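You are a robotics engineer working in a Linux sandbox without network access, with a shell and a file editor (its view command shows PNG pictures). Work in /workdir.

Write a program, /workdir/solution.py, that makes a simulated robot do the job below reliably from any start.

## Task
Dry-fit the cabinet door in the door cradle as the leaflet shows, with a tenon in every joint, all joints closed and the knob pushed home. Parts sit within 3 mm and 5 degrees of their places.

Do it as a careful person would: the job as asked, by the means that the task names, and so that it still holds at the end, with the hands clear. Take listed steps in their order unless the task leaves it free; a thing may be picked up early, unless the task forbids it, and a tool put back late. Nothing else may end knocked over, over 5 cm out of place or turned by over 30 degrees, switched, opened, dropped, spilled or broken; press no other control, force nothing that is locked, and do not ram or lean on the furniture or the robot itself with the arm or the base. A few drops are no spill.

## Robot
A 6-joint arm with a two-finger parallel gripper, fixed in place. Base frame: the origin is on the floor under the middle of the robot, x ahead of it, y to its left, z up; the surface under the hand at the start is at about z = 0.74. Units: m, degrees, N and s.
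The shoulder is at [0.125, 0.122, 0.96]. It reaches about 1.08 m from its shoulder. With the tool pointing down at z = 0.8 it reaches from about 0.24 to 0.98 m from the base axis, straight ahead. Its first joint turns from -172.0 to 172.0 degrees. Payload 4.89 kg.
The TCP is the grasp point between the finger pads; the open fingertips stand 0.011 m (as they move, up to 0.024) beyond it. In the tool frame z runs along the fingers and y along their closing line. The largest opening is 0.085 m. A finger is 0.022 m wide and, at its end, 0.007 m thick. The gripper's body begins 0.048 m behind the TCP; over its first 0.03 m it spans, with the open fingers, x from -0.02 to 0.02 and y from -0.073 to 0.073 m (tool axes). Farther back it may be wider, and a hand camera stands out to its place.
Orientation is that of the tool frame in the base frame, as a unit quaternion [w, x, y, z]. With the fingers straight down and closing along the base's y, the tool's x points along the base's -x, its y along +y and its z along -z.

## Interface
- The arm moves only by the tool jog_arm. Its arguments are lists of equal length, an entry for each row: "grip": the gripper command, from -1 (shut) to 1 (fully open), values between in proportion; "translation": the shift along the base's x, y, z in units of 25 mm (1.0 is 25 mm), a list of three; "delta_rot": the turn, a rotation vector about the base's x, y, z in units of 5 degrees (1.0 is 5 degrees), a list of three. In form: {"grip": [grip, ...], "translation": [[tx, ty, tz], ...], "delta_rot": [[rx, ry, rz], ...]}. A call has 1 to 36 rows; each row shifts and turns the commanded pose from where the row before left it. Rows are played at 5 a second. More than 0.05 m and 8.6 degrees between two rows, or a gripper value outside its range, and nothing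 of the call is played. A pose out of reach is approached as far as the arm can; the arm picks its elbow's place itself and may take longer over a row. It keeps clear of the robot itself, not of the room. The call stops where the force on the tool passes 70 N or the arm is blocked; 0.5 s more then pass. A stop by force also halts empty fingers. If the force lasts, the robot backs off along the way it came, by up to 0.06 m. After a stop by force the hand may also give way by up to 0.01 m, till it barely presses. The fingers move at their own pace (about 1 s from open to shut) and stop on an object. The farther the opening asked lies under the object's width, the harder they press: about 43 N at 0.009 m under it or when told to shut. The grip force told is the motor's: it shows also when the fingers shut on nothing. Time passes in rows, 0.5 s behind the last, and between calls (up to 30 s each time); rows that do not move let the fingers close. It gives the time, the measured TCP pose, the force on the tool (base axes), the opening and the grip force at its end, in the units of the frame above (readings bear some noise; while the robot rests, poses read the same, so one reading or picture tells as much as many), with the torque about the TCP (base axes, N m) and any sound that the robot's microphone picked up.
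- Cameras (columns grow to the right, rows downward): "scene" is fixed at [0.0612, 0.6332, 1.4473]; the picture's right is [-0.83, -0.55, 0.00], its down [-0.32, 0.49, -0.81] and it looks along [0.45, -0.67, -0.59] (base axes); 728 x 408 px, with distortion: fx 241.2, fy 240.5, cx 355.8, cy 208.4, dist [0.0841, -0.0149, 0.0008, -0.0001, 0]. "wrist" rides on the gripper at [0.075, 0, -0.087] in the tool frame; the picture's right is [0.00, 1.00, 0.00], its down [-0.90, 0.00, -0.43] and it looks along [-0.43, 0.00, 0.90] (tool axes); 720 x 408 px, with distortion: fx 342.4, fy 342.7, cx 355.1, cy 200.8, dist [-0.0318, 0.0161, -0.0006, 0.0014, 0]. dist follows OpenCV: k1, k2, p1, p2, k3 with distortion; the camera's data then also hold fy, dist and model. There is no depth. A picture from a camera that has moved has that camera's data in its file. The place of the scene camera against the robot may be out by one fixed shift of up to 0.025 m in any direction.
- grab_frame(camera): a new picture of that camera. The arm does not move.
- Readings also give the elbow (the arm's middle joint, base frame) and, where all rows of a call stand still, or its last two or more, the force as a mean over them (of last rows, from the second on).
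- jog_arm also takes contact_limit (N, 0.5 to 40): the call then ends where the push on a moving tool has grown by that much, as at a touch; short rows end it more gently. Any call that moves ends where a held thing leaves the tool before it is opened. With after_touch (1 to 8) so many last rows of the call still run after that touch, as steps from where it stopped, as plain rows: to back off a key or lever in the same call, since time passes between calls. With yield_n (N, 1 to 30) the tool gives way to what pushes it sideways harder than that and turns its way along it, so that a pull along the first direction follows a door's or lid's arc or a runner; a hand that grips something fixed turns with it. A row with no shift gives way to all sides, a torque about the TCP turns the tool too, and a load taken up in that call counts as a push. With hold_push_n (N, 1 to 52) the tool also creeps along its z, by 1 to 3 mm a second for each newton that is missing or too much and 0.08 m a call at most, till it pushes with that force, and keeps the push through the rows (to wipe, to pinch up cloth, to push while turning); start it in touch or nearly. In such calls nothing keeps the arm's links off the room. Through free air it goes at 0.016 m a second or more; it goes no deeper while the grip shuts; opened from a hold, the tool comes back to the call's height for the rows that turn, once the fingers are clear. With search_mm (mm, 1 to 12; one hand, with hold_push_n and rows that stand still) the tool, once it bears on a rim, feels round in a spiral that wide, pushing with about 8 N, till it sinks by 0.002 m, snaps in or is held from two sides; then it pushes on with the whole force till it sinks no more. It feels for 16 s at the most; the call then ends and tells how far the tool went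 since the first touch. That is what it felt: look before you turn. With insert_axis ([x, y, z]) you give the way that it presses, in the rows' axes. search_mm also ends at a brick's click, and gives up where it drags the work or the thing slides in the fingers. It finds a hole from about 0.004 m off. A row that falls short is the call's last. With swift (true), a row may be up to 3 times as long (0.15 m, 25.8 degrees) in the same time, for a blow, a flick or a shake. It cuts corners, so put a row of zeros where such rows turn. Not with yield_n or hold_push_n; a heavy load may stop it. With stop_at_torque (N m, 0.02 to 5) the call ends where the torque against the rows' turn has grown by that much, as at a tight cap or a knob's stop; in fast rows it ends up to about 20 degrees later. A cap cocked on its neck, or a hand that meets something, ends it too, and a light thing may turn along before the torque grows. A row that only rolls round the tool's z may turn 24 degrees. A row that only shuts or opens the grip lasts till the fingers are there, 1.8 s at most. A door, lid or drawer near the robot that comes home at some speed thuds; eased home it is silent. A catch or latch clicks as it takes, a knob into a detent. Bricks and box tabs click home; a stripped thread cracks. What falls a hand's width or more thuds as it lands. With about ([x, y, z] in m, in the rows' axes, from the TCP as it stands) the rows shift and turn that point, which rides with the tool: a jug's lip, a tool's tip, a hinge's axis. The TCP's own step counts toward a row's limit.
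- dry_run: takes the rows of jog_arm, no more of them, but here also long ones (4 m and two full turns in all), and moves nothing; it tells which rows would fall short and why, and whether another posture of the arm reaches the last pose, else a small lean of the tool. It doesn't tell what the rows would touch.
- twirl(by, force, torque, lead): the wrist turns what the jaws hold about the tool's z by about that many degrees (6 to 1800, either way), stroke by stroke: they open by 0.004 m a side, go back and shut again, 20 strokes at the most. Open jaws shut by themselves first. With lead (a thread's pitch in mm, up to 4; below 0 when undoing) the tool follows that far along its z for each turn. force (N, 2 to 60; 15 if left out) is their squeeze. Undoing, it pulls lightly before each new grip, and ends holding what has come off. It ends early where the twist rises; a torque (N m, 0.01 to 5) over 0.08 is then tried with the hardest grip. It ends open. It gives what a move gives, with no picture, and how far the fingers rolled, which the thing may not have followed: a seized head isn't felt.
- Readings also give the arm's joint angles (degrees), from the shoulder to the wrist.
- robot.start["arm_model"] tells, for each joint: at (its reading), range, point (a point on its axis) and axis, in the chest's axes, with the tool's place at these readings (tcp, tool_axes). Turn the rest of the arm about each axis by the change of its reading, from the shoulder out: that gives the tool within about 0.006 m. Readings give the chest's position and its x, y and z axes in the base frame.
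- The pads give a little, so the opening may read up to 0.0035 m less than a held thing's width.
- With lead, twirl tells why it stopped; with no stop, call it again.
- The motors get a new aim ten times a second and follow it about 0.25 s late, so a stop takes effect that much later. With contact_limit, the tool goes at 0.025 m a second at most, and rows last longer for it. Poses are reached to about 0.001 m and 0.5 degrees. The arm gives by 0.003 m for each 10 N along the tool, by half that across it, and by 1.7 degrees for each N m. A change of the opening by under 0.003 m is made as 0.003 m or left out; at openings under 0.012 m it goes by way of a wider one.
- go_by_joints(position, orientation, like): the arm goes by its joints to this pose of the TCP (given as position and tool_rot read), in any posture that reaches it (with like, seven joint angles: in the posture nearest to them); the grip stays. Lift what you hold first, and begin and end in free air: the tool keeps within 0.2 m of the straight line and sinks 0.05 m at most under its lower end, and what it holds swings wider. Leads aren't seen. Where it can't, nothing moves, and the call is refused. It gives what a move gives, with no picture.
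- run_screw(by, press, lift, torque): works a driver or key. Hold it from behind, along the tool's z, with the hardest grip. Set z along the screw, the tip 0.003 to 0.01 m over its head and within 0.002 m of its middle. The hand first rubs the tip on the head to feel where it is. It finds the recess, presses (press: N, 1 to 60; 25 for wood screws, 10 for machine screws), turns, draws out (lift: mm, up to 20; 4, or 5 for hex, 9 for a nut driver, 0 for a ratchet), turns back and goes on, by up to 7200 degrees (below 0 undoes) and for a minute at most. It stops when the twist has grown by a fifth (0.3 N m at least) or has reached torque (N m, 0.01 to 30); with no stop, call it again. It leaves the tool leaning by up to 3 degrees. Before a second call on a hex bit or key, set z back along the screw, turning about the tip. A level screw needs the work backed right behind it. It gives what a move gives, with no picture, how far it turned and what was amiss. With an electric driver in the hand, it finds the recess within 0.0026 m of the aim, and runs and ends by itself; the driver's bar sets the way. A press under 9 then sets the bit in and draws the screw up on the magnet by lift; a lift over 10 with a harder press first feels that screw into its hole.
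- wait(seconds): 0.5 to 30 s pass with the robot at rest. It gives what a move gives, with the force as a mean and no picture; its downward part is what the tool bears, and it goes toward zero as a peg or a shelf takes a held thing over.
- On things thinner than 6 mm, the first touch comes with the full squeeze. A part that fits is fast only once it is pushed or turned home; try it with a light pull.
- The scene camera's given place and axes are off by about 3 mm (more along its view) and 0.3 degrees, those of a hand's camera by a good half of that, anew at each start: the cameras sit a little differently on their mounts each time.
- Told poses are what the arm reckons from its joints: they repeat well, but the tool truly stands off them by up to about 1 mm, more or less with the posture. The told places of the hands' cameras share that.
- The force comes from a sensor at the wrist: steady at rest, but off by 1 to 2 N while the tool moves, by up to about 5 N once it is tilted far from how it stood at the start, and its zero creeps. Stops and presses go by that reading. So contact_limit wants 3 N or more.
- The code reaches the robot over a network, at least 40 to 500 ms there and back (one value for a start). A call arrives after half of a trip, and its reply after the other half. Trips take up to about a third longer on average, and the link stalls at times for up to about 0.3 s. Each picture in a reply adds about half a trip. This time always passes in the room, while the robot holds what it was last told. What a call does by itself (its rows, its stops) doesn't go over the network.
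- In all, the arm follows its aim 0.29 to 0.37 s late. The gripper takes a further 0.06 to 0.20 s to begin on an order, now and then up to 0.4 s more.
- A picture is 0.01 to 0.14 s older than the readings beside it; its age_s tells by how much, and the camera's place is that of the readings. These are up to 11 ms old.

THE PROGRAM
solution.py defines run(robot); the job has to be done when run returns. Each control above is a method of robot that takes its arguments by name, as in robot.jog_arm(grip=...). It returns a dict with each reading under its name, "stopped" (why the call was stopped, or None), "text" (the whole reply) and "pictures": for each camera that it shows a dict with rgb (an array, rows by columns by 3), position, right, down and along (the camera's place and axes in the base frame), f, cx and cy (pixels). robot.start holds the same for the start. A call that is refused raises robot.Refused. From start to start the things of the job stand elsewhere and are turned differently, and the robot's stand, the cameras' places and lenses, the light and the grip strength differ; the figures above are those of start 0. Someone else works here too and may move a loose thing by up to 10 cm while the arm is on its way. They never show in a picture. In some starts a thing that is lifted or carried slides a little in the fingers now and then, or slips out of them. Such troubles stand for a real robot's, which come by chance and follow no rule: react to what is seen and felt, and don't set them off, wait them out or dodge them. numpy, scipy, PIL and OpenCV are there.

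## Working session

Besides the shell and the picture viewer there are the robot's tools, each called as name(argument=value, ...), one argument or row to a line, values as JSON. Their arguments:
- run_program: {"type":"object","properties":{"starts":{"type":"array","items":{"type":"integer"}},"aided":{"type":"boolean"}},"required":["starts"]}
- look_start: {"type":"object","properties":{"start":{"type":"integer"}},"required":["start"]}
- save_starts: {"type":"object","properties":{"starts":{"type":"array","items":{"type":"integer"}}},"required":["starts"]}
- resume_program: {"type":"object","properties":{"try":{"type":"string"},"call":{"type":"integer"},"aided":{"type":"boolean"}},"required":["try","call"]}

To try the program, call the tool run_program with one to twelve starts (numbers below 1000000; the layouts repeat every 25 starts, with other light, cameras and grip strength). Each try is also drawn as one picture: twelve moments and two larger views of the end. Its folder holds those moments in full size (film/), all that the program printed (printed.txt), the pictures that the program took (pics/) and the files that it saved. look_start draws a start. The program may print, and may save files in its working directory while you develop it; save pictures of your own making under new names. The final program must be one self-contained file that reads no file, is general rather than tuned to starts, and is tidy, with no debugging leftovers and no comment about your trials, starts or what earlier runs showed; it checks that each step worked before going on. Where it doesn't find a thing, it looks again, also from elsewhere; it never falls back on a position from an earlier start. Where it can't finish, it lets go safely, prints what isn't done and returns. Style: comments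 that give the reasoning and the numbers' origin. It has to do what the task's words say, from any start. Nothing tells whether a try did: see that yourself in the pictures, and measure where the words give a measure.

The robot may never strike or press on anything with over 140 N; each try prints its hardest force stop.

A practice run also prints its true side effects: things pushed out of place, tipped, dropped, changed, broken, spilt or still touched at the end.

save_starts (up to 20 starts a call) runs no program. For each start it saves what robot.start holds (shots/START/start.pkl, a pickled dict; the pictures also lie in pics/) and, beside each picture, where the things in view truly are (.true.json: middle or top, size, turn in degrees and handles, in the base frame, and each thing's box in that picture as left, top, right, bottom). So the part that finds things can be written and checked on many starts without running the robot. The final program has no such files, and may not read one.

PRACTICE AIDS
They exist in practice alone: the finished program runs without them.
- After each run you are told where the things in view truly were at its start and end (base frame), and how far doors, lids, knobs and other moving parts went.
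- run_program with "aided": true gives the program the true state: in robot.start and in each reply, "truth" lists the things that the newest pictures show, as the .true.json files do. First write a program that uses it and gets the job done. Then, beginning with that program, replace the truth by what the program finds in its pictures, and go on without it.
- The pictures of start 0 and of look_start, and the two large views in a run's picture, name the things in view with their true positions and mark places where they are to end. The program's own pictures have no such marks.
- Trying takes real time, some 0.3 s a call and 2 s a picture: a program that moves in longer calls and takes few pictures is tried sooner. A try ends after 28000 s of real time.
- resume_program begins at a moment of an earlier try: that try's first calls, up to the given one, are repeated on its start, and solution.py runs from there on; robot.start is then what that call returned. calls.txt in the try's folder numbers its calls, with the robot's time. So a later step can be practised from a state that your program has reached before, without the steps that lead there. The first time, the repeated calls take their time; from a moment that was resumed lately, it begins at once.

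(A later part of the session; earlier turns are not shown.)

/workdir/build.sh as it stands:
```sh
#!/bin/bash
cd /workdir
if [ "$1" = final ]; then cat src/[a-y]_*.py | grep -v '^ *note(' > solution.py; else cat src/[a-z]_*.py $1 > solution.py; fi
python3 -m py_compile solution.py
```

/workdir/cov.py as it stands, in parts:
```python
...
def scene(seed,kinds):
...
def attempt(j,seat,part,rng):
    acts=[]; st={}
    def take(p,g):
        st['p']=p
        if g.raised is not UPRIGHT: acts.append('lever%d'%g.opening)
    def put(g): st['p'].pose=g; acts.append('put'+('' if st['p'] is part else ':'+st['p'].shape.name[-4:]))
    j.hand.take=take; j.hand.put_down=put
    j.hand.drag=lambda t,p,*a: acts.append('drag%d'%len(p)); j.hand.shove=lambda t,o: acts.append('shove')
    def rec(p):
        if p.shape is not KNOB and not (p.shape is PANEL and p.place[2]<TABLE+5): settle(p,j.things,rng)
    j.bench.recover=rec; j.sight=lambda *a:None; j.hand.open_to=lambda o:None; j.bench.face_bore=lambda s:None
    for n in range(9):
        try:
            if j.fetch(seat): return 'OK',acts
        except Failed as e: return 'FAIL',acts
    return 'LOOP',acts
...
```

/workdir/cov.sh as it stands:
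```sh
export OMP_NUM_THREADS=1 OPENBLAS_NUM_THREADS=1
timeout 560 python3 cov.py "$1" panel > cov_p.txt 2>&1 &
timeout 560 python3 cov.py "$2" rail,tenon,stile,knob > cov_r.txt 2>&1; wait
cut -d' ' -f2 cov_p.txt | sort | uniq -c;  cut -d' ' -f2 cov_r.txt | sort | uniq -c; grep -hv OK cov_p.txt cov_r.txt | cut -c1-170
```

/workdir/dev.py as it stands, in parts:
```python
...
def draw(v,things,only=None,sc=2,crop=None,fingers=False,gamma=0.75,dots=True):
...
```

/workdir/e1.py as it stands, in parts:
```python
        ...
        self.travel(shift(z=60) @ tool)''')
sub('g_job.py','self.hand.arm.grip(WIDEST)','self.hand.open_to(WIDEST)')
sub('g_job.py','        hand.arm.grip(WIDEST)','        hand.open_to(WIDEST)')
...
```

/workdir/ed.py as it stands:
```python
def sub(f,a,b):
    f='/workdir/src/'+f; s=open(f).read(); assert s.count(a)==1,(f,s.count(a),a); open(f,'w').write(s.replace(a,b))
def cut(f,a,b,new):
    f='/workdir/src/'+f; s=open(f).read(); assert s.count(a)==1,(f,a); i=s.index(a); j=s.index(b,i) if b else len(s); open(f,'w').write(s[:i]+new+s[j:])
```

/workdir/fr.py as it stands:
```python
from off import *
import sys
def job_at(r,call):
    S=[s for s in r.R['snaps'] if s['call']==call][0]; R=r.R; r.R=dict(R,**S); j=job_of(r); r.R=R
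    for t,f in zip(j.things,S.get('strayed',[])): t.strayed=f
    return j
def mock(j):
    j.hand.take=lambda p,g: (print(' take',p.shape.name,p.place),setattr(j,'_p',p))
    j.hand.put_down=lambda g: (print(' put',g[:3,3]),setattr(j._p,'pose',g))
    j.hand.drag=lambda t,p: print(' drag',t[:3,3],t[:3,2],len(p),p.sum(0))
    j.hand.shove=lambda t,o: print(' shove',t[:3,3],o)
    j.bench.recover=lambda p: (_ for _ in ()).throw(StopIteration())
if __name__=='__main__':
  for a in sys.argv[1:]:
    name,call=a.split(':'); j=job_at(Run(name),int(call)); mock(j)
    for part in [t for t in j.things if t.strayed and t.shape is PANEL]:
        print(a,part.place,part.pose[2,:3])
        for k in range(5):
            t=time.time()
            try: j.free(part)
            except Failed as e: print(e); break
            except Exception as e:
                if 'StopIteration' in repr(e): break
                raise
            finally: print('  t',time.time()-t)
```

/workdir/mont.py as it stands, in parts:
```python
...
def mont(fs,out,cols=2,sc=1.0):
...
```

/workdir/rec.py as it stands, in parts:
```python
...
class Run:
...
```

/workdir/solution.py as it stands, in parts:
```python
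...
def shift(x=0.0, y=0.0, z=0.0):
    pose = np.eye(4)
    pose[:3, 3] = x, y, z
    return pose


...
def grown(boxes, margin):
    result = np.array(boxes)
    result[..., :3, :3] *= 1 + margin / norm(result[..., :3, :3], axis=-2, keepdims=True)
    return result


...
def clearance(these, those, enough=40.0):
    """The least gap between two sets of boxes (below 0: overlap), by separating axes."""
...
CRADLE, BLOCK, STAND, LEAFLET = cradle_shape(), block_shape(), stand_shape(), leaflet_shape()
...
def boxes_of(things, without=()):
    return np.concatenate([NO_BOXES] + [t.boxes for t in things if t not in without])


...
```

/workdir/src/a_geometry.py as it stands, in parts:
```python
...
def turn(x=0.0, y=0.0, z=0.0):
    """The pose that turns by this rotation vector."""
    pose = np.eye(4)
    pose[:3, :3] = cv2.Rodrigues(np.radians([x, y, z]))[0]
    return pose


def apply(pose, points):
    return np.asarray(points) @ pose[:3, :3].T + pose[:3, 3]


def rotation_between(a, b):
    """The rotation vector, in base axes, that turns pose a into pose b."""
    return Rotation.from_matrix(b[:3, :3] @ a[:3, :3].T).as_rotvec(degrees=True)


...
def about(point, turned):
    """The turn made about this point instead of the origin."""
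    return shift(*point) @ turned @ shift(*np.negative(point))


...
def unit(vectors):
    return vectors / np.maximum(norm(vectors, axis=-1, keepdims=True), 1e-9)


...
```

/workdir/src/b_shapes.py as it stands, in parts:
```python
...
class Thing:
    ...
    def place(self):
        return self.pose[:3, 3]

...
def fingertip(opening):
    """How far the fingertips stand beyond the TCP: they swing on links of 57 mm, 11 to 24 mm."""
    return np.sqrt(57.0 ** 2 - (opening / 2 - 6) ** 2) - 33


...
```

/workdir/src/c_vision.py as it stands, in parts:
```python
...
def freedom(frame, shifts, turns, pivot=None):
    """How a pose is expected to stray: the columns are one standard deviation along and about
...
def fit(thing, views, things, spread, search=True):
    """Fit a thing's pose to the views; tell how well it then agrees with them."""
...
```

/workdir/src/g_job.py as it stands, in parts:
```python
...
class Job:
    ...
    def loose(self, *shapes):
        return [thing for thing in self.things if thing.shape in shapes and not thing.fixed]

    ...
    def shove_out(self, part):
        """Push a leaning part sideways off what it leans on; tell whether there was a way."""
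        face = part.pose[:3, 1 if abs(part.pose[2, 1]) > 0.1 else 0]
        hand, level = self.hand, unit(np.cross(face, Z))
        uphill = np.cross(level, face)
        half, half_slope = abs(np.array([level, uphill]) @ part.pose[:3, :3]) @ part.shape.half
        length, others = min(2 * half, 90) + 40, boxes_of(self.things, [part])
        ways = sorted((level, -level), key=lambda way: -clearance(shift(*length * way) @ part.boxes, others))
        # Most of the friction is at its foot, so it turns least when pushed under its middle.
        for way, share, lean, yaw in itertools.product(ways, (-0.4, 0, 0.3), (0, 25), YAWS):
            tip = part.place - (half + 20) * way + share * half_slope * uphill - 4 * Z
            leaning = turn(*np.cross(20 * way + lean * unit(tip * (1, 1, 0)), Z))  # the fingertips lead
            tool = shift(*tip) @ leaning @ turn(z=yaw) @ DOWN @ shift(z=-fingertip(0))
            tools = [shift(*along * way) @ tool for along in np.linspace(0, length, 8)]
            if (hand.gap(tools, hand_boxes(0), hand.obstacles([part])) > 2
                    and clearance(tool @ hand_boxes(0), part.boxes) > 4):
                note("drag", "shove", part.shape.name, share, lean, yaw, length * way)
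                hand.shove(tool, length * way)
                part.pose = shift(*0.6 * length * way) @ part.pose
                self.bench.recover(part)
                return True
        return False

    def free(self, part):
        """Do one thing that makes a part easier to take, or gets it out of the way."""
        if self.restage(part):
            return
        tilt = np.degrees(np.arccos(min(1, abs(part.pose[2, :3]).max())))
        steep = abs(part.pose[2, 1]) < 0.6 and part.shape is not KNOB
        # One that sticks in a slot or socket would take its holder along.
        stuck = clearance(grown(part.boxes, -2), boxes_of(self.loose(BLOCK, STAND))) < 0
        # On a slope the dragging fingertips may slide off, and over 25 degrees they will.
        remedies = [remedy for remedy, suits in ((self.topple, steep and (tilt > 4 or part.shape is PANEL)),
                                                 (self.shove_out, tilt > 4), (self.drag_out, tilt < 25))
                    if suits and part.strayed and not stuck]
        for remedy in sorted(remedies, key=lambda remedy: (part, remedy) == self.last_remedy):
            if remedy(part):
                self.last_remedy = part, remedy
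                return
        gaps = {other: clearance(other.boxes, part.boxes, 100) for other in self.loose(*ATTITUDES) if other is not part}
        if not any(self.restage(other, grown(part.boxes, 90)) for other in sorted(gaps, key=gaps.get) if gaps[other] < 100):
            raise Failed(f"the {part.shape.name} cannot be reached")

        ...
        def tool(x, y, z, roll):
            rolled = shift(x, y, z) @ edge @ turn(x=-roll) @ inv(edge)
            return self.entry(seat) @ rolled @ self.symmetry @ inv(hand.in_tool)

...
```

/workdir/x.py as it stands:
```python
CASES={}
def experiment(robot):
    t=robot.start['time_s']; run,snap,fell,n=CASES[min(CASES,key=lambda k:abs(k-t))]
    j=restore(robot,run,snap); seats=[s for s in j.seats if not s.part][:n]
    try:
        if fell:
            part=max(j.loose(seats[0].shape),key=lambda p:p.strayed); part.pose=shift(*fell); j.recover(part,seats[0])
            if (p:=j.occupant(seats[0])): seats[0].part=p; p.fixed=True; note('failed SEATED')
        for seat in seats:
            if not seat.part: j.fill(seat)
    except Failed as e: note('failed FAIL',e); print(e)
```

```bash
cd /workdir; sed -i "s/^CASES={}/CASES={1045:('048_start75',651,(710.6,-162.4,1008),1),533:('048_start76',360,(659.6,-74.4,812),1),1306:('048_start77',942,None,1)}/" x.py; ./build.sh x.py
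```

```text
(no output)
```

resume_program(
  try="048_start76",
  call=404,
  aided=true,
)

```text
start 76: the program ran to its end; ended at 557 s after 19 calls; force stops 0; side effects: none; picture: runs/049_start76/film.png
truly, at the start (base frame, m): plain door stile middle [0.738, -0.229, 0.762], turned -90.0 degrees; bored door stile middle [0.46, -0.276, 0.762], turned -102.0 degrees; door end rail middle [0.657, 0.015, 0.795], turned -173.0 degrees; beech tenon middle [0.654, -0.509, 0.772], turned -116.0 degrees; beech tenon middle [0.675, -0.59, 0.772], turned -116.0 degrees; twin-grooved rail middle [0.555, -0.144, 0.795], turned -124.0 degrees; beech tenon middle [0.626, -0.566, 0.772], turned -116.0 degrees; beech tenon middle [0.753, -0.557, 0.772], turned -116.0 degrees; door end rail middle [0.795, -0.172, 0.795], turned -115.0 degrees; beech tenon middle [0.703, -0.533, 0.772], turned -116.0 degrees; beech tenon middle [0.725, -0.615, 0.772], turned -116.0 degrees; walnut door panel middle [0.684, 0.128, 0.81], turned -84.0 degrees; walnut door panel middle [0.744, 0.134, 0.81], turned -84.0 degrees; walnut door knob middle [0.567, -0.313, 0.76], turned 148.0 degrees; tenon block middle [0.662, -0.549, 0.752], turned -116.0 degrees
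truly, at the end (base frame, m): plain door stile middle [0.66, -0.2, 0.774], turned -90.0 degrees; bored door stile middle [0.46, -0.276, 0.762], turned -102.0 degrees; door end rail middle [0.657, 0.015, 0.795], turned -173.0 degrees; beech tenon middle [0.659, -0.074, 0.796], turned 90.0 degrees; twin-grooved rail middle [0.555, -0.144, 0.795], turned -124.0 degrees; door end rail middle [0.795, -0.172, 0.795], turned -115.0 degrees; walnut door panel middle [0.684, 0.128, 0.81], turned -84.0 degrees; walnut door panel middle [0.744, 0.134, 0.81], turned -84.0 degrees; walnut door knob middle [0.567, -0.313, 0.76], turned 148.0 degrees; rail stand middle [0.625, 0.121, 0.752], turned -84.0 degrees
cpu 1 MB 148 seats 2
```

resume_program(
  try="048_start75",
  call=686,
  aided=true,
)

```text
start 75: the program ran to its end; ended at 1873 s after 446 calls; force stops 0; side effects: none; picture: runs/050_start75/film.png
truly, at the start (base frame, m): plain door stile middle [0.817, -0.089, 0.762], turned 100.0 degrees; bored door stile middle [0.524, -0.125, 0.762], turned 96.0 degrees; door end rail middle [0.55, 0.08, 0.795], turned 67.0 degrees; beech tenon middle [0.706, -0.358, 0.772], turned -71.0 degrees; beech tenon middle [0.779, -0.401, 0.772], turned -71.0 degrees; twin-grooved rail middle [0.551, 0.352, 0.795], turned -156.0 degrees; beech tenon middle [0.727, -0.419, 0.772], turned -71.0 degrees; beech tenon middle [0.81, -0.323, 0.772], turned -71.0 degrees; door end rail middle [0.893, 0.206, 0.795], turned -136.0 degrees; beech tenon middle [0.758, -0.341, 0.772], turned -71.0 degrees; beech tenon middle [0.831, -0.384, 0.772], turned -71.0 degrees; walnut door panel middle [0.71, 0.2, 0.81], turned -90.0 degrees; walnut door panel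 middle [0.77, 0.2, 0.81], turned -90.0 degrees; walnut door knob middle [0.607, -0.161, 0.76], turned 156.0 degrees
truly, at the end (base frame, m): plain door stile middle [0.71, -0.1, 0.774], turned 90.0 degrees; bored door stile middle [0.57, 0.37, 0.762], turned 150.0 degrees; door end rail middle [0.71, 0.027, 0.852], turned -90.0 degrees; beech tenon middle [0.779, -0.401, 0.772], turned -71.0 degrees; twin-grooved rail middle [0.71, -0.1, 0.852], turned 90.0 degrees; beech tenon middle [0.81, -0.323, 0.772], turned -71.0 degrees; door end rail middle [0.711, -0.227, 0.852], turned 89.0 degrees; beech tenon middle [0.831, -0.384, 0.772], turned -71.0 degrees; walnut door panel middle [0.71, -0.036, 0.851], turned -90.0 degrees; walnut door panel middle [0.71, -0.164, 0.851], turned -89.0 degrees; walnut door knob middle [0.607, -0.227, 0.76], turned 146.0 degrees; tenon block middle [0.74, -0.381, 0.752], turned -71.0 degrees; cabinet door leaflet middle [1.001, -0.072, 0.873], turned -94.0 degrees
cpu 94 MB 456 seats 9
```

```bash
cd /workdir; python3 logs.py 049 | cut -c1-900;  python3 logs.py 050 | cut -c1-1200; grep holder runs/049*/log.txt | cut -c1-200
```

```text
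76 <failed SEATED@379>
75 <found 695,-52,811 up -1.0 0.0 0.2 s0.38 @684>|lp! <drag topple panel 0 10 [-41.44 0.28 0.00]@684> <found 634,-51,762 up -0.4 0.9 0.0 s0.67 @735>|lp! <drag shove panel 0 0 30 [0.48 130.00 -0.00]@735> <found 631,-48,751 up 0.2 -1.0 -0.0 s0.83 @787>|lp! <park c0 up 0 0 1> h|lp! <drag shove panel 0 0 0 [-0.13 -130.00 0.00]@829> <found 629,-160,751 up -0.2 -1.0 0.0 s0.67 @880> <found 607,-227,760 up -0.0 0.0 1.0 s0.81 @905>|lp! <drag panel inf 0 0 0 9 [-69.99 60.01 -0.13]@905> <found 582,-113,743 up 0.0 -1.0 -0.0 s0.74 @953>|lp! <drag panel inf 0 0 0 14 [-123.92 0.03 -0.24]@953> <found 459,-113,743 up -0.0 -1.0 0.0 s0.74 @998>|lp! <park c0 up 0 0 1> H(-1,14,3) h|lp hd0
379 holder [0.56 0.56 0.45 0.36 0.32 0.30 0.29] [660.01 -74.48 796.51]
```

```bash
cd /workdir; for d in runs/042_* runs/048_* runs/049* runs/050*; do echo $d $(stat -c %y $d/solution.py | cut -c12-19) $(stat -c %y $d/log.txt | cut -c12-19) $(stat -c %y $d/film.png | cut -c12-19) $(ls -t $d/pics | tail -1 | xargs -I{} stat -c %y $d/pics/{} | cut -c12-19) $(ls $d/pics | wc -l) $(wc -l < $d/calls.txt); done
python3 - <<'E'
from ed import *
sub('g_job.py','''        ways = sorted((level, -level), key=lambda way: -clearance(shift(*length * way) @ part.boxes, others))
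''','''
        def room(way, boxes):
            return min(clearance(shift(*along * way) @ grown(part.boxes, -2.5), boxes) for along in np.linspace(20, length, 6))

        # It must not take along what is to stay where it is.
        ways = sorted((way for way in (level, -level) if room(way, boxes_of(self.loose(BLOCK, STAND))) > 0),
                      key=lambda way: -room(way, others))
''')
E
./build.sh x.py; sed -i "s/j.hand.drag=lambda t,p,\*a/j.hand.drag=lambda t,p,*a/" cov.py; bash cov.sh "range(60)" "range(120)"
```

```text
runs/042_start29 08:54:09 09:12:59 00:00:00 00:00:00 384 1056
runs/042_start36 08:54:12 09:15:39 00:00:00 00:00:00 454 1157
runs/042_start57 08:54:09 09:28:32 00:00:00 00:00:00 710 1716
runs/042_start60 08:54:13 09:13:12 00:00:00 00:00:00 402 1094
runs/048_start75 10:59:44 11:14:40 00:00:00 00:00:00 352 844
runs/048_start76 10:59:46 11:09:30 00:00:00 00:00:00 280 596
runs/048_start77 10:59:44 11:13:56 00:00:00 00:00:00 360 944
runs/048_start78 10:59:46 13:09:42 00:00:00 00:00:00 1564 3077
runs/049_start76 13:17:44 13:22:29 00:00:00 00:00:00 12 423
runs/050_start75 13:23:07 13:45:09 00:00:00 00:00:00 174 1132
     10 FAIL
     50 OK
      1 FAIL
    119 OK
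10 FAIL 031_start53 first panel [947. 231. 762.] [-281.   87.] tilt 15 [] 1s
16 FAIL 030_start35 last panel [865. 182. 763.] [-283.  105.] tilt 15 ['shove'] 2s
23 FAIL 031_start59 last panel [789. 222. 760.] [-221.   80.] tilt 13 [] 1s
28 FAIL 031_start58 first panel [897. 165. 760.] [-214.   87.] tilt 13 ['drag6', 'drag6'] 8s
29 FAIL 031_start53 first panel [939. 299. 767.] [-349.   79.] tilt 0 [] 1s
33 FAIL 031_start59 first panel [788. 234. 763.] [-234.   79.] tilt 15 [] 1s
49 FAIL 030_start35 first panel [847.  34. 760.] [-135.   88.] tilt 21 ['shove'] 3s
51 FAIL 042_start29 last panel [834. 334. 766.] [-383.   74.] tilt 18 [] 0s
54 FAIL 031_start58 first panel [960. 284. 761.] [-333.  149.] tilt 13 ['shove'] 2s
57 FAIL 031_start53 first panel [858. 166. 762.] [-216.   -2.] tilt 18 ['shove', 'drag2'] 9s
107 FAIL 031_start50 first upper tenon [ 737. -157.  759.] [57. 27.] tilt 22 ['put:knob'] 13s
```

```bash
cd /workdir; python3 - <<'E'
from ed import *
sub('g_job.py','stuck = clearance(grown(part.boxes, -2)','stuck = steep and clearance(grown(part.boxes, -2)')
E
cat > t1.py <<'E'
from cov import *
for seed in (10,16,23,28,33,49,51,54,57):
    j,seat,part,rng,r=scene(seed,['panel']); H=boxes_of(j.loose(BLOCK,STAND)); c=[round(clearance(grown(part.boxes,-m),H),1) for m in (0,2,2.9)]
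    print(seed,c,attempt(j,seat,part,rng),part.place.round(),part.pose[2,:3].round(2),round(clearance(part.boxes,H),1))
E
python3 t1.py
```

```text
10 [np.float64(-4.3), np.float64(-2.3), np.float64(-1.4)] ('OK', ['drag2', 'drag16', 'drag27', 'drag15', 'lever42']) [608. 455. 743.] [ 0.  1. -0.] 40.0
16 [np.float64(-0.9), np.float64(1.1), np.float64(2.0)] ('OK', ['shove', 'drag10', 'drag30', 'lever42']) [508. 354. 743.] [0. 1. 0.] 40.0
23 [np.float64(-3.0), np.float64(-1.0), np.float64(-0.1)] ('OK', ['drag28', 'drag29', 'lever42']) [458. 474. 743.] [ 0.  1. -0.] 40.0
28 [np.float64(3.9), np.float64(6.6), np.float64(7.8)] ('FAIL', ['drag6', 'drag6']) [1021.  171.  743.] [-0.  1. -0.] 40.0
33 [np.float64(-3.6), np.float64(-1.6), np.float64(-0.7)] ('OK', ['drag32', 'drag28', 'lever42', 'put']) [769. 300. 810.] [0. 0. 1.] -16.0
49 [np.float64(7.6), np.float64(10.4), np.float64(11.7)] ('FAIL', ['shove']) [818. -32. 775.] [-0.42  0.89  0.21] 40.0
51 [np.float64(-2.5), np.float64(-0.5), np.float64(0.4)] ('OK', ['shove', 'drag11', 'drag24', 'lever37']) [508. 421. 743.] [ 0.  1. -0.] 40.0
54 [np.float64(-0.3), np.float64(1.7), np.float64(2.6)] ('OK', ['shove', 'put:tile', 'drag76', 'drag6', 'lever42']) [558. 142. 743.] [-0.  1.  0.] 40.0
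57 [np.float64(3.1), np.float64(5.7), np.float64(6.9)] ('FAIL', ['shove', 'drag2']) [961. 160. 743.] [0. 1. 0.] 20.8
```

```bash
cd /workdir; ./build.sh x.py
```

```text
(no output)
```

resume_program(
  try="048_start77",
  call=942,
  aided=true,
)

```text
start 77: the program ran to its end; ended at 1524 s after 135 calls; force stops 0; side effects: none; picture: runs/051_start77/film.png
truly, at the start (base frame, m): plain door stile middle [0.749, -0.058, 0.762], turned -90.0 degrees; bored door stile middle [0.651, 0.016, 0.762], turned 83.0 degrees; door end rail middle [0.74, 0.379, 0.795], turned 167.0 degrees; beech tenon middle [0.817, -0.295, 0.772], turned -112.0 degrees; beech tenon middle [0.845, -0.375, 0.772], turned -112.0 degrees; twin-grooved rail middle [0.754, 0.152, 0.795], turned 167.0 degrees; beech tenon middle [0.794, -0.355, 0.772], turned -112.0 degrees; beech tenon middle [0.92, -0.336, 0.772], turned -112.0 degrees; door end rail middle [0.617, 0.214, 0.795], turned -20.0 degrees; beech tenon middle [0.868, -0.315, 0.772], turned -112.0 degrees; beech tenon middle [0.896, -0.395, 0.772], turned -112.0 degrees; walnut door panel middle [0.86, 0.25, 0.81], turned -90.0 degrees; walnut door panel middle [0.92, 0.25, 0.81], turned -90.0 degrees; walnut door knob middle [0.652, -0.285, 0.76], turned 52.0 degrees; rail stand middle [0.8, 0.25, 0.752], turned -90.0 degrees
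truly, at the end (base frame, m): plain door stile middle [0.86, -0.05, 0.774], turned -90.0 degrees; bored door stile middle [0.69, 0.422, 0.762], turned 150.0 degrees; door end rail middle [0.86, -0.178, 0.852], turned 91.0 degrees; twin-grooved rail middle [0.86, -0.05, 0.852], turned 90.0 degrees; beech tenon middle [0.86, -0.049, 0.906], turned -90.0 degrees; door end rail middle [0.86, 0.076, 0.852], turned -91.0 degrees; beech tenon middle [0.86, 0.076, 0.906], turned -91.0 degrees; beech tenon middle [0.896, -0.395, 0.772], turned -112.0 degrees; walnut door panel middle [0.86, 0.013, 0.851], turned -90.0 degrees; walnut door panel middle [0.86, -0.114, 0.851], turned -90.0 degrees; walnut door knob middle [0.652, -0.285, 0.76], turned 52.0 degrees; cabinet door leaflet middle [1.131, -0.034, 0.873], turned -87.0 degrees; rail stand middle [0.8, 0.25, 0.752], turned -90.0 degrees; tenon block middle [0.829, -0.334, 0.752], turned -112.0 degrees
cpu 14 MB 302 seats 11
```

```bash
cd /workdir; python3 logs.py 051 | cut -c1-1200; ./build.sh
```

```text
77 |mut! <drag tenon inf 55 11 180 26 [-240.03 49.83 -0.23]@944> <found 715,-404,744 up -0.0 -1.0 0.0 s0.45 @991>|mut! <park c0 up 0 0 -1> h|mut hd3 H(1,1,-0)
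```

run_program(
  starts=[79,80,81,82,83],
  aided=true,
)

```text
start 79: the program ran to its end; ended at 1308 s after 971 calls; force stops 0; side effects: none; picture: runs/052_start79/film.png
truly, at the start (base frame, m): plain door stile middle [0.633, -0.087, 0.762], turned 73.0 degrees; bored door stile middle [0.89, -0.211, 0.762], turned -84.0 degrees; door end rail middle [0.631, 0.132, 0.795], turned -78.0 degrees; beech tenon middle [0.657, -0.341, 0.772], turned -85.0 degrees; beech tenon middle [0.718, -0.4, 0.772], turned -85.0 degrees; twin-grooved rail middle [0.92, -0.018, 0.795], turned 19.0 degrees; beech tenon middle [0.663, -0.405, 0.772], turned -85.0 degrees; beech tenon middle [0.767, -0.331, 0.772], turned -85.0 degrees; door end rail middle [0.536, 0.14, 0.795], turned -3.0 degrees; beech tenon middle [0.712, -0.336, 0.772], turned -85.0 degrees; beech tenon middle [0.773, -0.395, 0.772], turned -85.0 degrees; walnut door panel middle [0.82, 0.263, 0.81], turned -69.0 degrees; walnut door panel middle [0.876, 0.284, 0.81], turned -69.0 degrees; walnut door knob middle [0.877, -0.472, 0.76], turned 149.0 degrees; tenon block middle [0.685, -0.371, 0.752], turned -85.0 degrees
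truly, at the end (base frame, m): plain door stile middle [0.76, -0.05, 0.774], turned 90.0 degrees; bored door stile middle [0.761, -0.05, 0.929], turned -90.0 degrees; door end rail middle [0.76, 0.077, 0.852], turned -90.0 degrees; twin-grooved rail middle [0.76, -0.049, 0.852], turned 90.0 degrees; door end rail middle [0.76, -0.177, 0.852], turned 89.0 degrees; walnut door panel middle [0.76, 0.014, 0.851], turned -90.0 degrees; walnut door panel middle [0.76, -0.113, 0.851], turned -90.0 degrees; walnut door knob middle [0.744, -0.05, 0.937], turned 90.0 degrees
The door is fitted together and the knob is home.
cpu 37 MB 323 seats 14

start 80: the program ran to its end; ended at 1984 s after 1330 calls; force stops 0; side effects: none; picture: runs/052_start80/film.png
truly, at the start (base frame, m): plain door stile middle [0.73, -0.157, 0.762], turned -84.0 degrees; bored door stile middle [0.653, -0.15, 0.762], turned -95.0 degrees; door end rail middle [0.655, 0.043, 0.795], turned 129.0 degrees; beech tenon middle [0.858, -0.342, 0.772], turned -83.0 degrees; beech tenon middle [0.921, -0.399, 0.772], turned -83.0 degrees; twin-grooved rail middle [0.947, 0.061, 0.795], turned -83.0 degrees; beech tenon middle [0.866, -0.406, 0.772], turned -83.0 degrees; beech tenon middle [0.967, -0.328, 0.772], turned -83.0 degrees; door end rail middle [0.762, 0.11, 0.795], turned 25.0 degrees; beech tenon middle [0.913, -0.335, 0.772], turned -83.0 degrees; beech tenon middle [0.975, -0.392, 0.772], turned -83.0 degrees; walnut door panel middle [0.895, 0.174, 0.81], turned -99.0 degrees; walnut door panel middle [0.954, 0.165, 0.81], turned -99.0 degrees; walnut door knob middle [0.662, -0.374, 0.76], turned 123.0 degrees
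truly, at the end (base frame, m): plain door stile middle [0.86, -0.101, 0.774], turned -90.0 degrees; bored door stile middle [0.69, -0.5, 0.762], turned -180.0 degrees; door end rail middle [0.86, 0.026, 0.852], turned -90.0 degrees; beech tenon middle [0.86, 0.026, 0.906], turned -91.0 degrees; twin-grooved rail middle [0.861, -0.1, 0.852], turned -89.0 degrees; beech tenon middle [0.86, -0.1, 0.907], turned -89.0 degrees; door end rail middle [0.861, -0.314, 0.793], turned -90.0 degrees; beech tenon middle [0.86, -0.228, 0.796], turned -90.0 degrees; beech tenon middle [0.689, -0.229, 0.76], turned -90.0 degrees; walnut door panel middle [0.86, -0.037, 0.851], turned -90.0 degrees; walnut door panel middle [0.862, -0.181, 0.86], turned 84.0 degrees; walnut door knob middle [0.662, -0.374, 0.76], turned 123.0 degrees
Stopped: the end rail that is to take the last upper tenon does not show.  Not in place: last upper tenon, bored stile, knob
cpu 125 MB 359 seats 11

start 81: the program ran to its end; ended at 1296 s after 1009 calls; force stops 0; side effects: none; picture: runs/052_start81/film.png
truly, at the start (base frame, m): plain door stile middle [0.654, 0.028, 0.762], turned -94.0 degrees; bored door stile middle [0.534, -0.026, 0.762], turned -88.0 degrees; door end rail middle [0.53, 0.316, 0.795], turned 177.0 degrees; beech tenon middle [0.796, -0.284, 0.772], turned -95.0 degrees; beech tenon middle [0.845, -0.353, 0.772], turned -95.0 degrees; twin-grooved rail middle [0.861, 0.132, 0.795], turned -148.0 degrees; beech tenon middle [0.79, -0.347, 0.772], turned -95.0 degrees; beech tenon middle [0.906, -0.294, 0.772], turned -95.0 degrees; door end rail middle [0.907, 0.283, 0.795], turned 54.0 degrees; beech tenon middle [0.851, -0.289, 0.772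], turned -95.0 degrees; beech tenon middle [0.899, -0.358, 0.772], turned -95.0 degrees; walnut door panel middle [0.76, 0.3, 0.81], turned -90.0 degrees; walnut door panel middle [0.82, 0.3, 0.81], turned -90.0 degrees; walnut door knob middle [0.636, -0.344, 0.76], turned 137.0 degrees
truly, at the end (base frame, m): plain door stile middle [0.76, -0.001, 0.774], turned -90.0 degrees; bored door stile middle [0.76, -0.001, 0.93], turned -90.0 degrees; door end rail middle [0.76, 0.126, 0.852], turned -90.0 degrees; twin-grooved rail middle [0.76, 0.0, 0.852], turned -89.0 degrees; door end rail middle [0.76, -0.128, 0.852], turned 90.0 degrees; walnut door panel middle [0.76, 0.063, 0.851], turned -90.0 degrees; walnut door panel middle [0.76, -0.064, 0.851], turned -90.0 degrees; walnut door knob middle [0.743, -0.001, 0.937], turned 75.0 degrees
The door is fitted together and the knob is home.
cpu 36 MB 318 seats 14

start 82: the program ran to its end; ended at 2737 s after 1717 calls; force stops 0; side effects: none; picture: runs/052_start82/film.png
truly, at the start (base frame, m): plain door stile middle [0.539, -0.039, 0.762], turned -101.0 degrees; bored door stile middle [0.45, -0.214, 0.762], turned -97.0 degrees; door end rail middle [0.44, 0.17, 0.795], turned -128.0 degrees; beech tenon middle [0.59, -0.414, 0.772], turned -54.0 degrees; beech tenon middle [0.672, -0.433, 0.772], turned -54.0 degrees; twin-grooved rail middle [0.524, 0.364, 0.795], turned -92.0 degrees; beech tenon middle [0.628, -0.465, 0.772], turned -54.0 degrees; beech tenon middle [0.679, -0.349, 0.772], turned -54.0 degrees; door end rail middle [0.726, 0.105, 0.795], turned 137.0 degrees; beech tenon middle [0.635, -0.381, 0.772], turned -54.0 degrees; beech tenon middle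 [0.717, -0.401, 0.772], turned -54.0 degrees; walnut door panel middle [0.735, 0.246, 0.81], turned -94.0 degrees; walnut door panel middle [0.795, 0.242, 0.81], turned -94.0 degrees; walnut door knob middle [0.651, -0.07, 0.772], turned 33.0 degrees; rail stand middle [0.675, 0.25, 0.752], turned -94.0 degrees
truly, at the end (base frame, m): plain door stile middle [0.661, -0.099, 0.774], turned -90.0 degrees; bored door stile middle [0.661, -0.099, 0.929], turned -90.0 degrees; door end rail middle [0.661, 0.028, 0.852], turned -89.0 degrees; twin-grooved rail middle [0.661, -0.099, 0.852], turned -90.0 degrees; door end rail middle [0.661, -0.227, 0.852], turned 90.0 degrees; walnut door panel middle [0.661, -0.036, 0.851], turned -90.0 degrees; walnut door panel middle [0.661, -0.163, 0.851], turned -90.0 degrees; walnut door knob middle [0.645, -0.099, 0.938], turned -92.0 degrees
The door is fitted together and the knob is home.
cpu 155 MB 507 seats 14

start 83: the program ran to its end; ended at 1374 s after 1012 calls; force stops 0; side effects: none; picture: runs/052_start83/film.png
truly, at the start (base frame, m): plain door stile middle [0.698, -0.007, 0.762], turned 101.0 degrees; bored door stile middle [0.604, -0.127, 0.762], turned -85.0 degrees; door end rail middle [0.641, 0.171, 0.795], turned -174.0 degrees; beech tenon middle [0.79, -0.305, 0.772], turned -104.0 degrees; beech tenon middle [0.829, -0.38, 0.772], turned -104.0 degrees; twin-grooved rail middle [0.602, 0.114, 0.795], turned -59.0 degrees; beech tenon middle [0.775, -0.368, 0.772], turned -104.0 degrees; beech tenon middle [0.897, -0.331, 0.772], turned -104.0 degrees; door end rail middle [0.937, 0.105, 0.795], turned 49.0 degrees; beech tenon middle [0.844, -0.318, 0.772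], turned -104.0 degrees; beech tenon middle [0.882, -0.393, 0.772], turned -104.0 degrees; walnut door panel middle [0.848, 0.3, 0.81], turned -90.0 degrees; walnut door panel middle [0.908, 0.3, 0.81], turned -90.0 degrees; walnut door knob middle [0.788, -0.514, 0.76], turned -23.0 degrees
truly, at the end (base frame, m): plain door stile middle [0.81, -0.05, 0.774], turned 90.0 degrees; bored door stile middle [0.81, -0.05, 0.929], turned -90.0 degrees; door end rail middle [0.809, 0.077, 0.852], turned -90.0 degrees; twin-grooved rail middle [0.81, -0.05, 0.852], turned -90.0 degrees; door end rail middle [0.81, -0.176, 0.852], turned 90.0 degrees; walnut door panel middle [0.81, 0.013, 0.851], turned -89.0 degrees; walnut door panel middle [0.81, -0.113, 0.851], turned -90.0 degrees; walnut door knob middle [0.794, -0.05, 0.937], turned -91.0 degrees
The door is fitted together and the knob is home.
cpu 36 MB 290 seats 14
```

```bash
cd /workdir; python3 logs.py 052 | cut -c1-1300; grep -h " bore " runs/052*/log.txt | grep -v False | cut -c1-100
```

```text
79 |ps hd1|flt hd0|mlt hd-0|llt hd-0|fr hd-1|mr hd-0|lr hd-0|fp hd0|lp hd0|fut hd0|mut hd1|lut hd-0|bs hd-0|k h pppppppppppinch45.5
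80 |ps H(2,24,-1) d10 H(1,-12,0) d20 hd21 hd21 hd21 hd21 hd22 h <failed the plain stile sticks 23 mm short of home@197> h|ps hd1|flt hd-0|mlt hd-0|llt hd-1|fr H(-0,4,0) d-1|mr hd0|lr hd-0|fp hd0|lp SLIP@715 <fell@715> <found 781,-74,752 up 0.1 1.0 0.0 s0.68 @759>|lp! <drag shove panel 0 0 0 [0.92 -130.00 -0.00]@759> <found 770,-176,750 up 0.1 -1.0 0.0 s0.62 @811>|lp! <park c0 up 0 0 1> h|lp! <drag shove panel 0 0 0 [-7.00 129.81 -0.00]@850> <found 766,-63,750 up 0.1 -1.0 -0.0 s0.67 @899>|lp! <drag panel inf 0 0 0 8 [-60.00 0.02 0.07]@899> <found 746,-65,743 up -0.0 1.0 0.0 s0.68 @948>|lp! <drag panel inf 0 0 0 16 [-138.08 0.04 0.16]@948> <found 609,-64,743 up 0.0 -1.0 -0.0 s0.65 @993>|lp! <park c0 up 0 0 -1> h H(5,15,2) hh hh|lp <lost@1064> <found 960,171,818 up -0.2 -0.1 1.0 s0.64 @1098>|lp H(-3,16,2) d50 hd26 hd20 hd-7|fut hd0|mut hd-0|lut! <park c0 up 0 0 1> h|lut <failed ~~~~~~~~~~~~^^^^^^@1329>
81 |ps hd1|flt hd1|mlt hd0|llt hd-0|fr hd-0|mr hd-1|lr hd-0|fp hd0|lp hd1|fut hd-1|mut hd-0|lut hd0|bs hd-1|k h ppppppppppinch45.2
82 <park c0 up 0 0 1> <lost@113> <found 657,-42,763 up -0.9 0.0 0.3 s0.67 @150> <park c0 up -1 0 0> h <found 520,-319,751 up -0.9 0.0 0.3 s0.66 @218>|ps hd1|flt hd0|mlt hd-1|llt hd0|fr hd0|mr SLIP@542 <fell@542> <found 465,317,795 up -0.0 0.0 -1.0 s0.79 @574>|mr <fell@602> SLIP@603 <found 465,317,795 up -0.0 0.0 1.0 s0.75 @634>|mr hd-1|lr hd0|fp hd-0|lp hd-0|fut <fell@892> SLIP@893|fut hd0|mut hd1|lut hd0|bs SLIP@1128 <fell@1128> <found 449,-214,763 up -0.0 0.0 1.0 s0.83 @1163>|bs hd-0|k h ppppppppppppppppppppppppppppppppppppppppppppppppp <failed the knob does not go in@1443> h|k SLIP@1495 <fell@1495> <found 612,-176,762 up -0.9 0.0 0.3 s0.75 @1537>|k SLIP@1574 <fell@1574> <found 549,-101,751 up -0.9 0.0 0.3 s0.74 @1618>|k h pppppppppinch45.7
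83 |ps hd1|flt hd0|mlt hd-0|llt hd0|fr hd-1|mr hd-0|lr hd-1|fp hd-0|lp hd-1|fut hd0|mut hd0|lut hd-0|bs hh hd-0|k h pppppppppinch45.6
780 bore [np.float32(0.33646134), None]
875 bore at door 0.67
819 bore [np.float32(0.12917058), np.float32(0.013903059)]
913 bore at door 0.66
1079 bore [np.float32(0.16882707), np.float32(0.028956441)]
1174 bore [np.float32(0.15873435), np.float32(0.033265177)]
1265 bore at door 0.14
1472 bore at door 0.20
1553 bore at door 0.34
1634 bore at door 0.18
790 bore [np.float32(0.14206944), np.float32(0.013865288)]
920 bore at door 0.64
```

```bash
cd /workdir; awk '$1>=993 && $1<=1215' runs/052_start80/log.txt | grep -v -E "hunt|make_out|bore at" | cut -c1-130; cat > t1.py <<'E'
from rec import *
r=Run('052_start80'); last={}
for v,t in zip(r.R['views'],r.R['truth']):
    if v['call']<990: continue
    for o in t or []:
        p=np.round(np.array(o['centre'])*1000)
        if ('panel' in o['name'] and abs(p[1]+37)>3) or ('end rail' in o['name'] and p[1]<-150):
            k=o['name']
            if k not in last or abs(p-last[k]).max()>1: print(v['call'],k,p,o['yaw'],o['tilt'],v['tool'][:3,3].round())
            last[k]=p
E
python3 t1.py
```

```text
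993 found panel [609.19 -64.39 743.25] [0.00 -1.00 -0.00] 0.65
993 plan last panel inf None
993 park panel 0.00 [953.78 164.80 810.00] [0.00 0.00 -1.00]
1013 grip 7.90 6.00 [-0.64 -1.00 0.31]
1021 hold 0.48 0.56 [-0.00 0.15 -0.25] [-0.10 0.06 0.02]
1025 hold 0.48 0.57 [4.84 0.20 14.94] [-0.18 1.53 -0.08]
1029 hold 0.56 0.59 [-0.84 -0.11 -0.35] [0.08 -0.31 -0.10]
1033 hold 0.56 0.58 [-0.34 -0.12 -0.18] [0.26 -0.15 0.12]
1037 hold 0.54 0.57 [0.00 -0.68 -0.06] [0.74 0.08 -0.10]
1041 hold 0.53 0.56 [0.04 -0.17 -0.07] [0.24 -0.03 0.11]
1044 plan last panel 3.71 [15.00 -52.59 6.00 1.53]
1064 lost panel [957.81 163.83 838.19]
1082 holder [0.31 0.29 0.23 0.26 0.24 0.15 0.22 0.25 0.26 0.21 0.21 0.22 0.20 0.17 0.19 0.14 0.15 0.16 0.19 0.20 0.22 0.22 0.16 0.
1082 holder [0.21 0.22] [960.10 164.04 810.66]
1082 guess [959.82 171.04 817.63] [0.21 -0.08 -0.97]
1098 found panel [960.17 171.12 818.45] [-0.21 -0.08 0.97] 0.64
1098 plan last panel 5.32 [15.00 -52.59 6.00 1.53]
1140 grip 6.00 6.00 [0.96 1.15 0.42]
1147 hold 0.45 0.64 [-3.20 0.27 16.33] [-0.03 2.06 0.14]
1155 probe [861.60 -161.10 1027.80] [-0.17 0.16 0.67]
1156 probe [861.00 -161.30 1025.70] [0.05 0.02 -0.39]
1157 probe [860.90 -161.20 1024.00] [-0.13 -0.01 -0.65]
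1158 probe [861.20 -161.30 1022.70] [-0.31 -0.22 -0.83]
1159 down 50.37 [1.20 3.40 2.40] True
1161 hold 0.32 0.36 [0.06 -0.81 -0.09] [-0.05 0.00 0.07]
1164 down 25.97 [0.60 3.30 0.70] True
1166 hold 0.29 0.38 [-0.12 0.98 -0.10] [0.05 0.01 -0.05]
1169 down 20.24 [0.80 0.60 1.10] True
1171 hold 0.33 0.32 [-0.16 -0.06 -0.06] [0.01 -0.00 -0.04]
1174 down -7.14 [0.60 0.10 4.00] False
1182 check 0.36 [0.29 0.81 -0.41] [-0.20 -1.04 1.05]
1182 plan first upper tenon 7.83 [22.50 -18.88 8.00 -5.58]
1212 grip 7.90 8.00 [0.46 -0.54 0.10]
993 door end rail [ 861. -226.  852.] 90.0 0 [545. -82. 853.]
993 walnut door panel [609. -65. 743.] -178.0 90 [545. -82. 853.]
1021 walnut door panel [954. 168. 827.] -99.0 6 [948. 127. 892.]
1025 walnut door panel [955. 170. 828.] -99.0 8 [948. 128. 892.]
1029 walnut door panel [955. 171. 846.] -99.0 10 [947. 127. 907.]
1041 walnut door panel [954. 173. 846.] -99.0 12 [948. 127. 906.]
1048 walnut door panel [960. 171. 818.] -100.0 13 [825. -77. 976.]
1147 walnut door panel [ 860. -168.  987.] -90.0 0 [ 861. -162. 1052.]
1161 door end rail [ 861. -256.  861.] 89.0 24 [ 862. -160.  961.]
1161 walnut door panel [860. -46. 871.] -90.0 5 [ 862. -160.  961.]
1161 walnut door panel [ 861. -195.  928.] -90.0 52 [ 862. -160.  961.]
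1166 door end rail [ 861. -254.  862.] 91.0 26 [ 862. -159.  937.]
1166 walnut door panel [ 861. -194.  914.] -90.0 64 [ 862. -159.  937.]
1171 door end rail [ 861. -289.  840.] 90.0 66 [ 861. -158.  931.]
1171 walnut door panel [ 861. -193.  908.] -90.0 64 [ 861. -158.  931.]
1179 door end rail [ 861. -314.  793.] -90.0 96 [ 896. -204.  966.]
1179 walnut door panel [ 862. -180.  861.] 86.0 94 [ 896. -204.  966.]
```

```bash
cd /workdir; cat > t1.py <<'E'
from rec import *
r=Run('052_start80'); ims=[]
for call in (1147,1021):
    ks=[k for k,x in enumerate(r.rec) if x['call']==call and x['by']=='trial']
    t,V,T=r.scene(ks[0]); v=V[0]; exp=r.rec[ks[0]]['before']
    print(call,'expected',exp[:3,3].round(1),'in tool',(inv(v.tool)@exp)[:3,3].round(1),'tool z',v.tool[:3,2].round(2),'x',v.tool[:3,0].round(2))
    res=[]
    pads=apply(v.tool,(0,0,fingertip(6)-12))
    for drop in range(0,33,4):
        for lat in (-8,-4,0,4,8):
          for pitch in (-6,0,6):
            t.pose=about(pads,turn(*pitch*v.tool[:3,1]))@shift(*(-drop*Z+lat*unit(np.cross(v.tool[:3,1],Z))))@exp
            s=fit(t,V,T,freedom(v.tool,(1.5,.4,2),(1,2,.2),pads-t.place)); res.append((s,t.pose))
    res.sort(key=lambda e:-e[0])
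    for s,p in res[:8]: print('  %.2f'%s,p[:3,3].round(1),rotation_between(exp,p).round(1))
    t.pose=res[0][1]; ims.append(draw(v,T,[t],sc=2)[:,500:940]); ims.append(draw(v,T,[],sc=2)[:,500:940])
mont(ims,'pics/m1.png',4,1)
E
python3 t1.py
```

```text
1147 expected [ 860.5 -162.  1008.6] in tool [-11.2   0.   41.6] tool z [-0.    0.27 -0.96] x [0.01 0.96 0.27]
  0.71 [ 861.9 -163.   989.6] [ 5.2 -1.2 -0.3]
  0.71 [ 861.9 -163.4  991.4] [ 4.8 -1.2 -0.3]
  0.69 [ 861.9 -162.6  987.4] [ 4.5 -1.1 -0.3]
  0.69 [ 861.8 -162.9  993.9] [ 5.  -1.  -0.3]
  0.67 [ 862.  -162.7  987.5] [ 5.6 -1.3 -0.3]
  0.67 [ 861.  -167.2  989.2] [ 0.4 -0.3 -0.2]
  0.67 [ 861.  -165.8  990. ] [ 1.5 -0.3 -0.2]
  0.66 [ 861.4 -161.7  989.3] [ 5.1 -0.6 -0.3]
1021 expected [953.6 164.2 850.1] in tool [-25.2   0.   50.7] tool z [ 0.04  0.26 -0.96] x [-0.16 -0.95 -0.26]
  0.56 [953.1 162.4 833.3] [-3.8  0.7  0.1]
  0.56 [953.1 162.4 833.3] [-3.8  0.7  0.1]
  0.56 [953.2 163.2 821. ] [-0.1  0.1  0.1]
  0.56 [953.2 162.9 833.4] [-4.4  0.9  0.2]
  0.56 [953.2 163.3 833.9] [-5.6  1.1  0.2]
  0.56 [953. 162. 827.] [ 1.2 -0.   0.1]
  0.55 [952.8 161.4 830.4] [ 4.3 -0.5  0.2]
  0.55 [953.3 164.2 831.2] [-0.5  0.3  0.2]
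```

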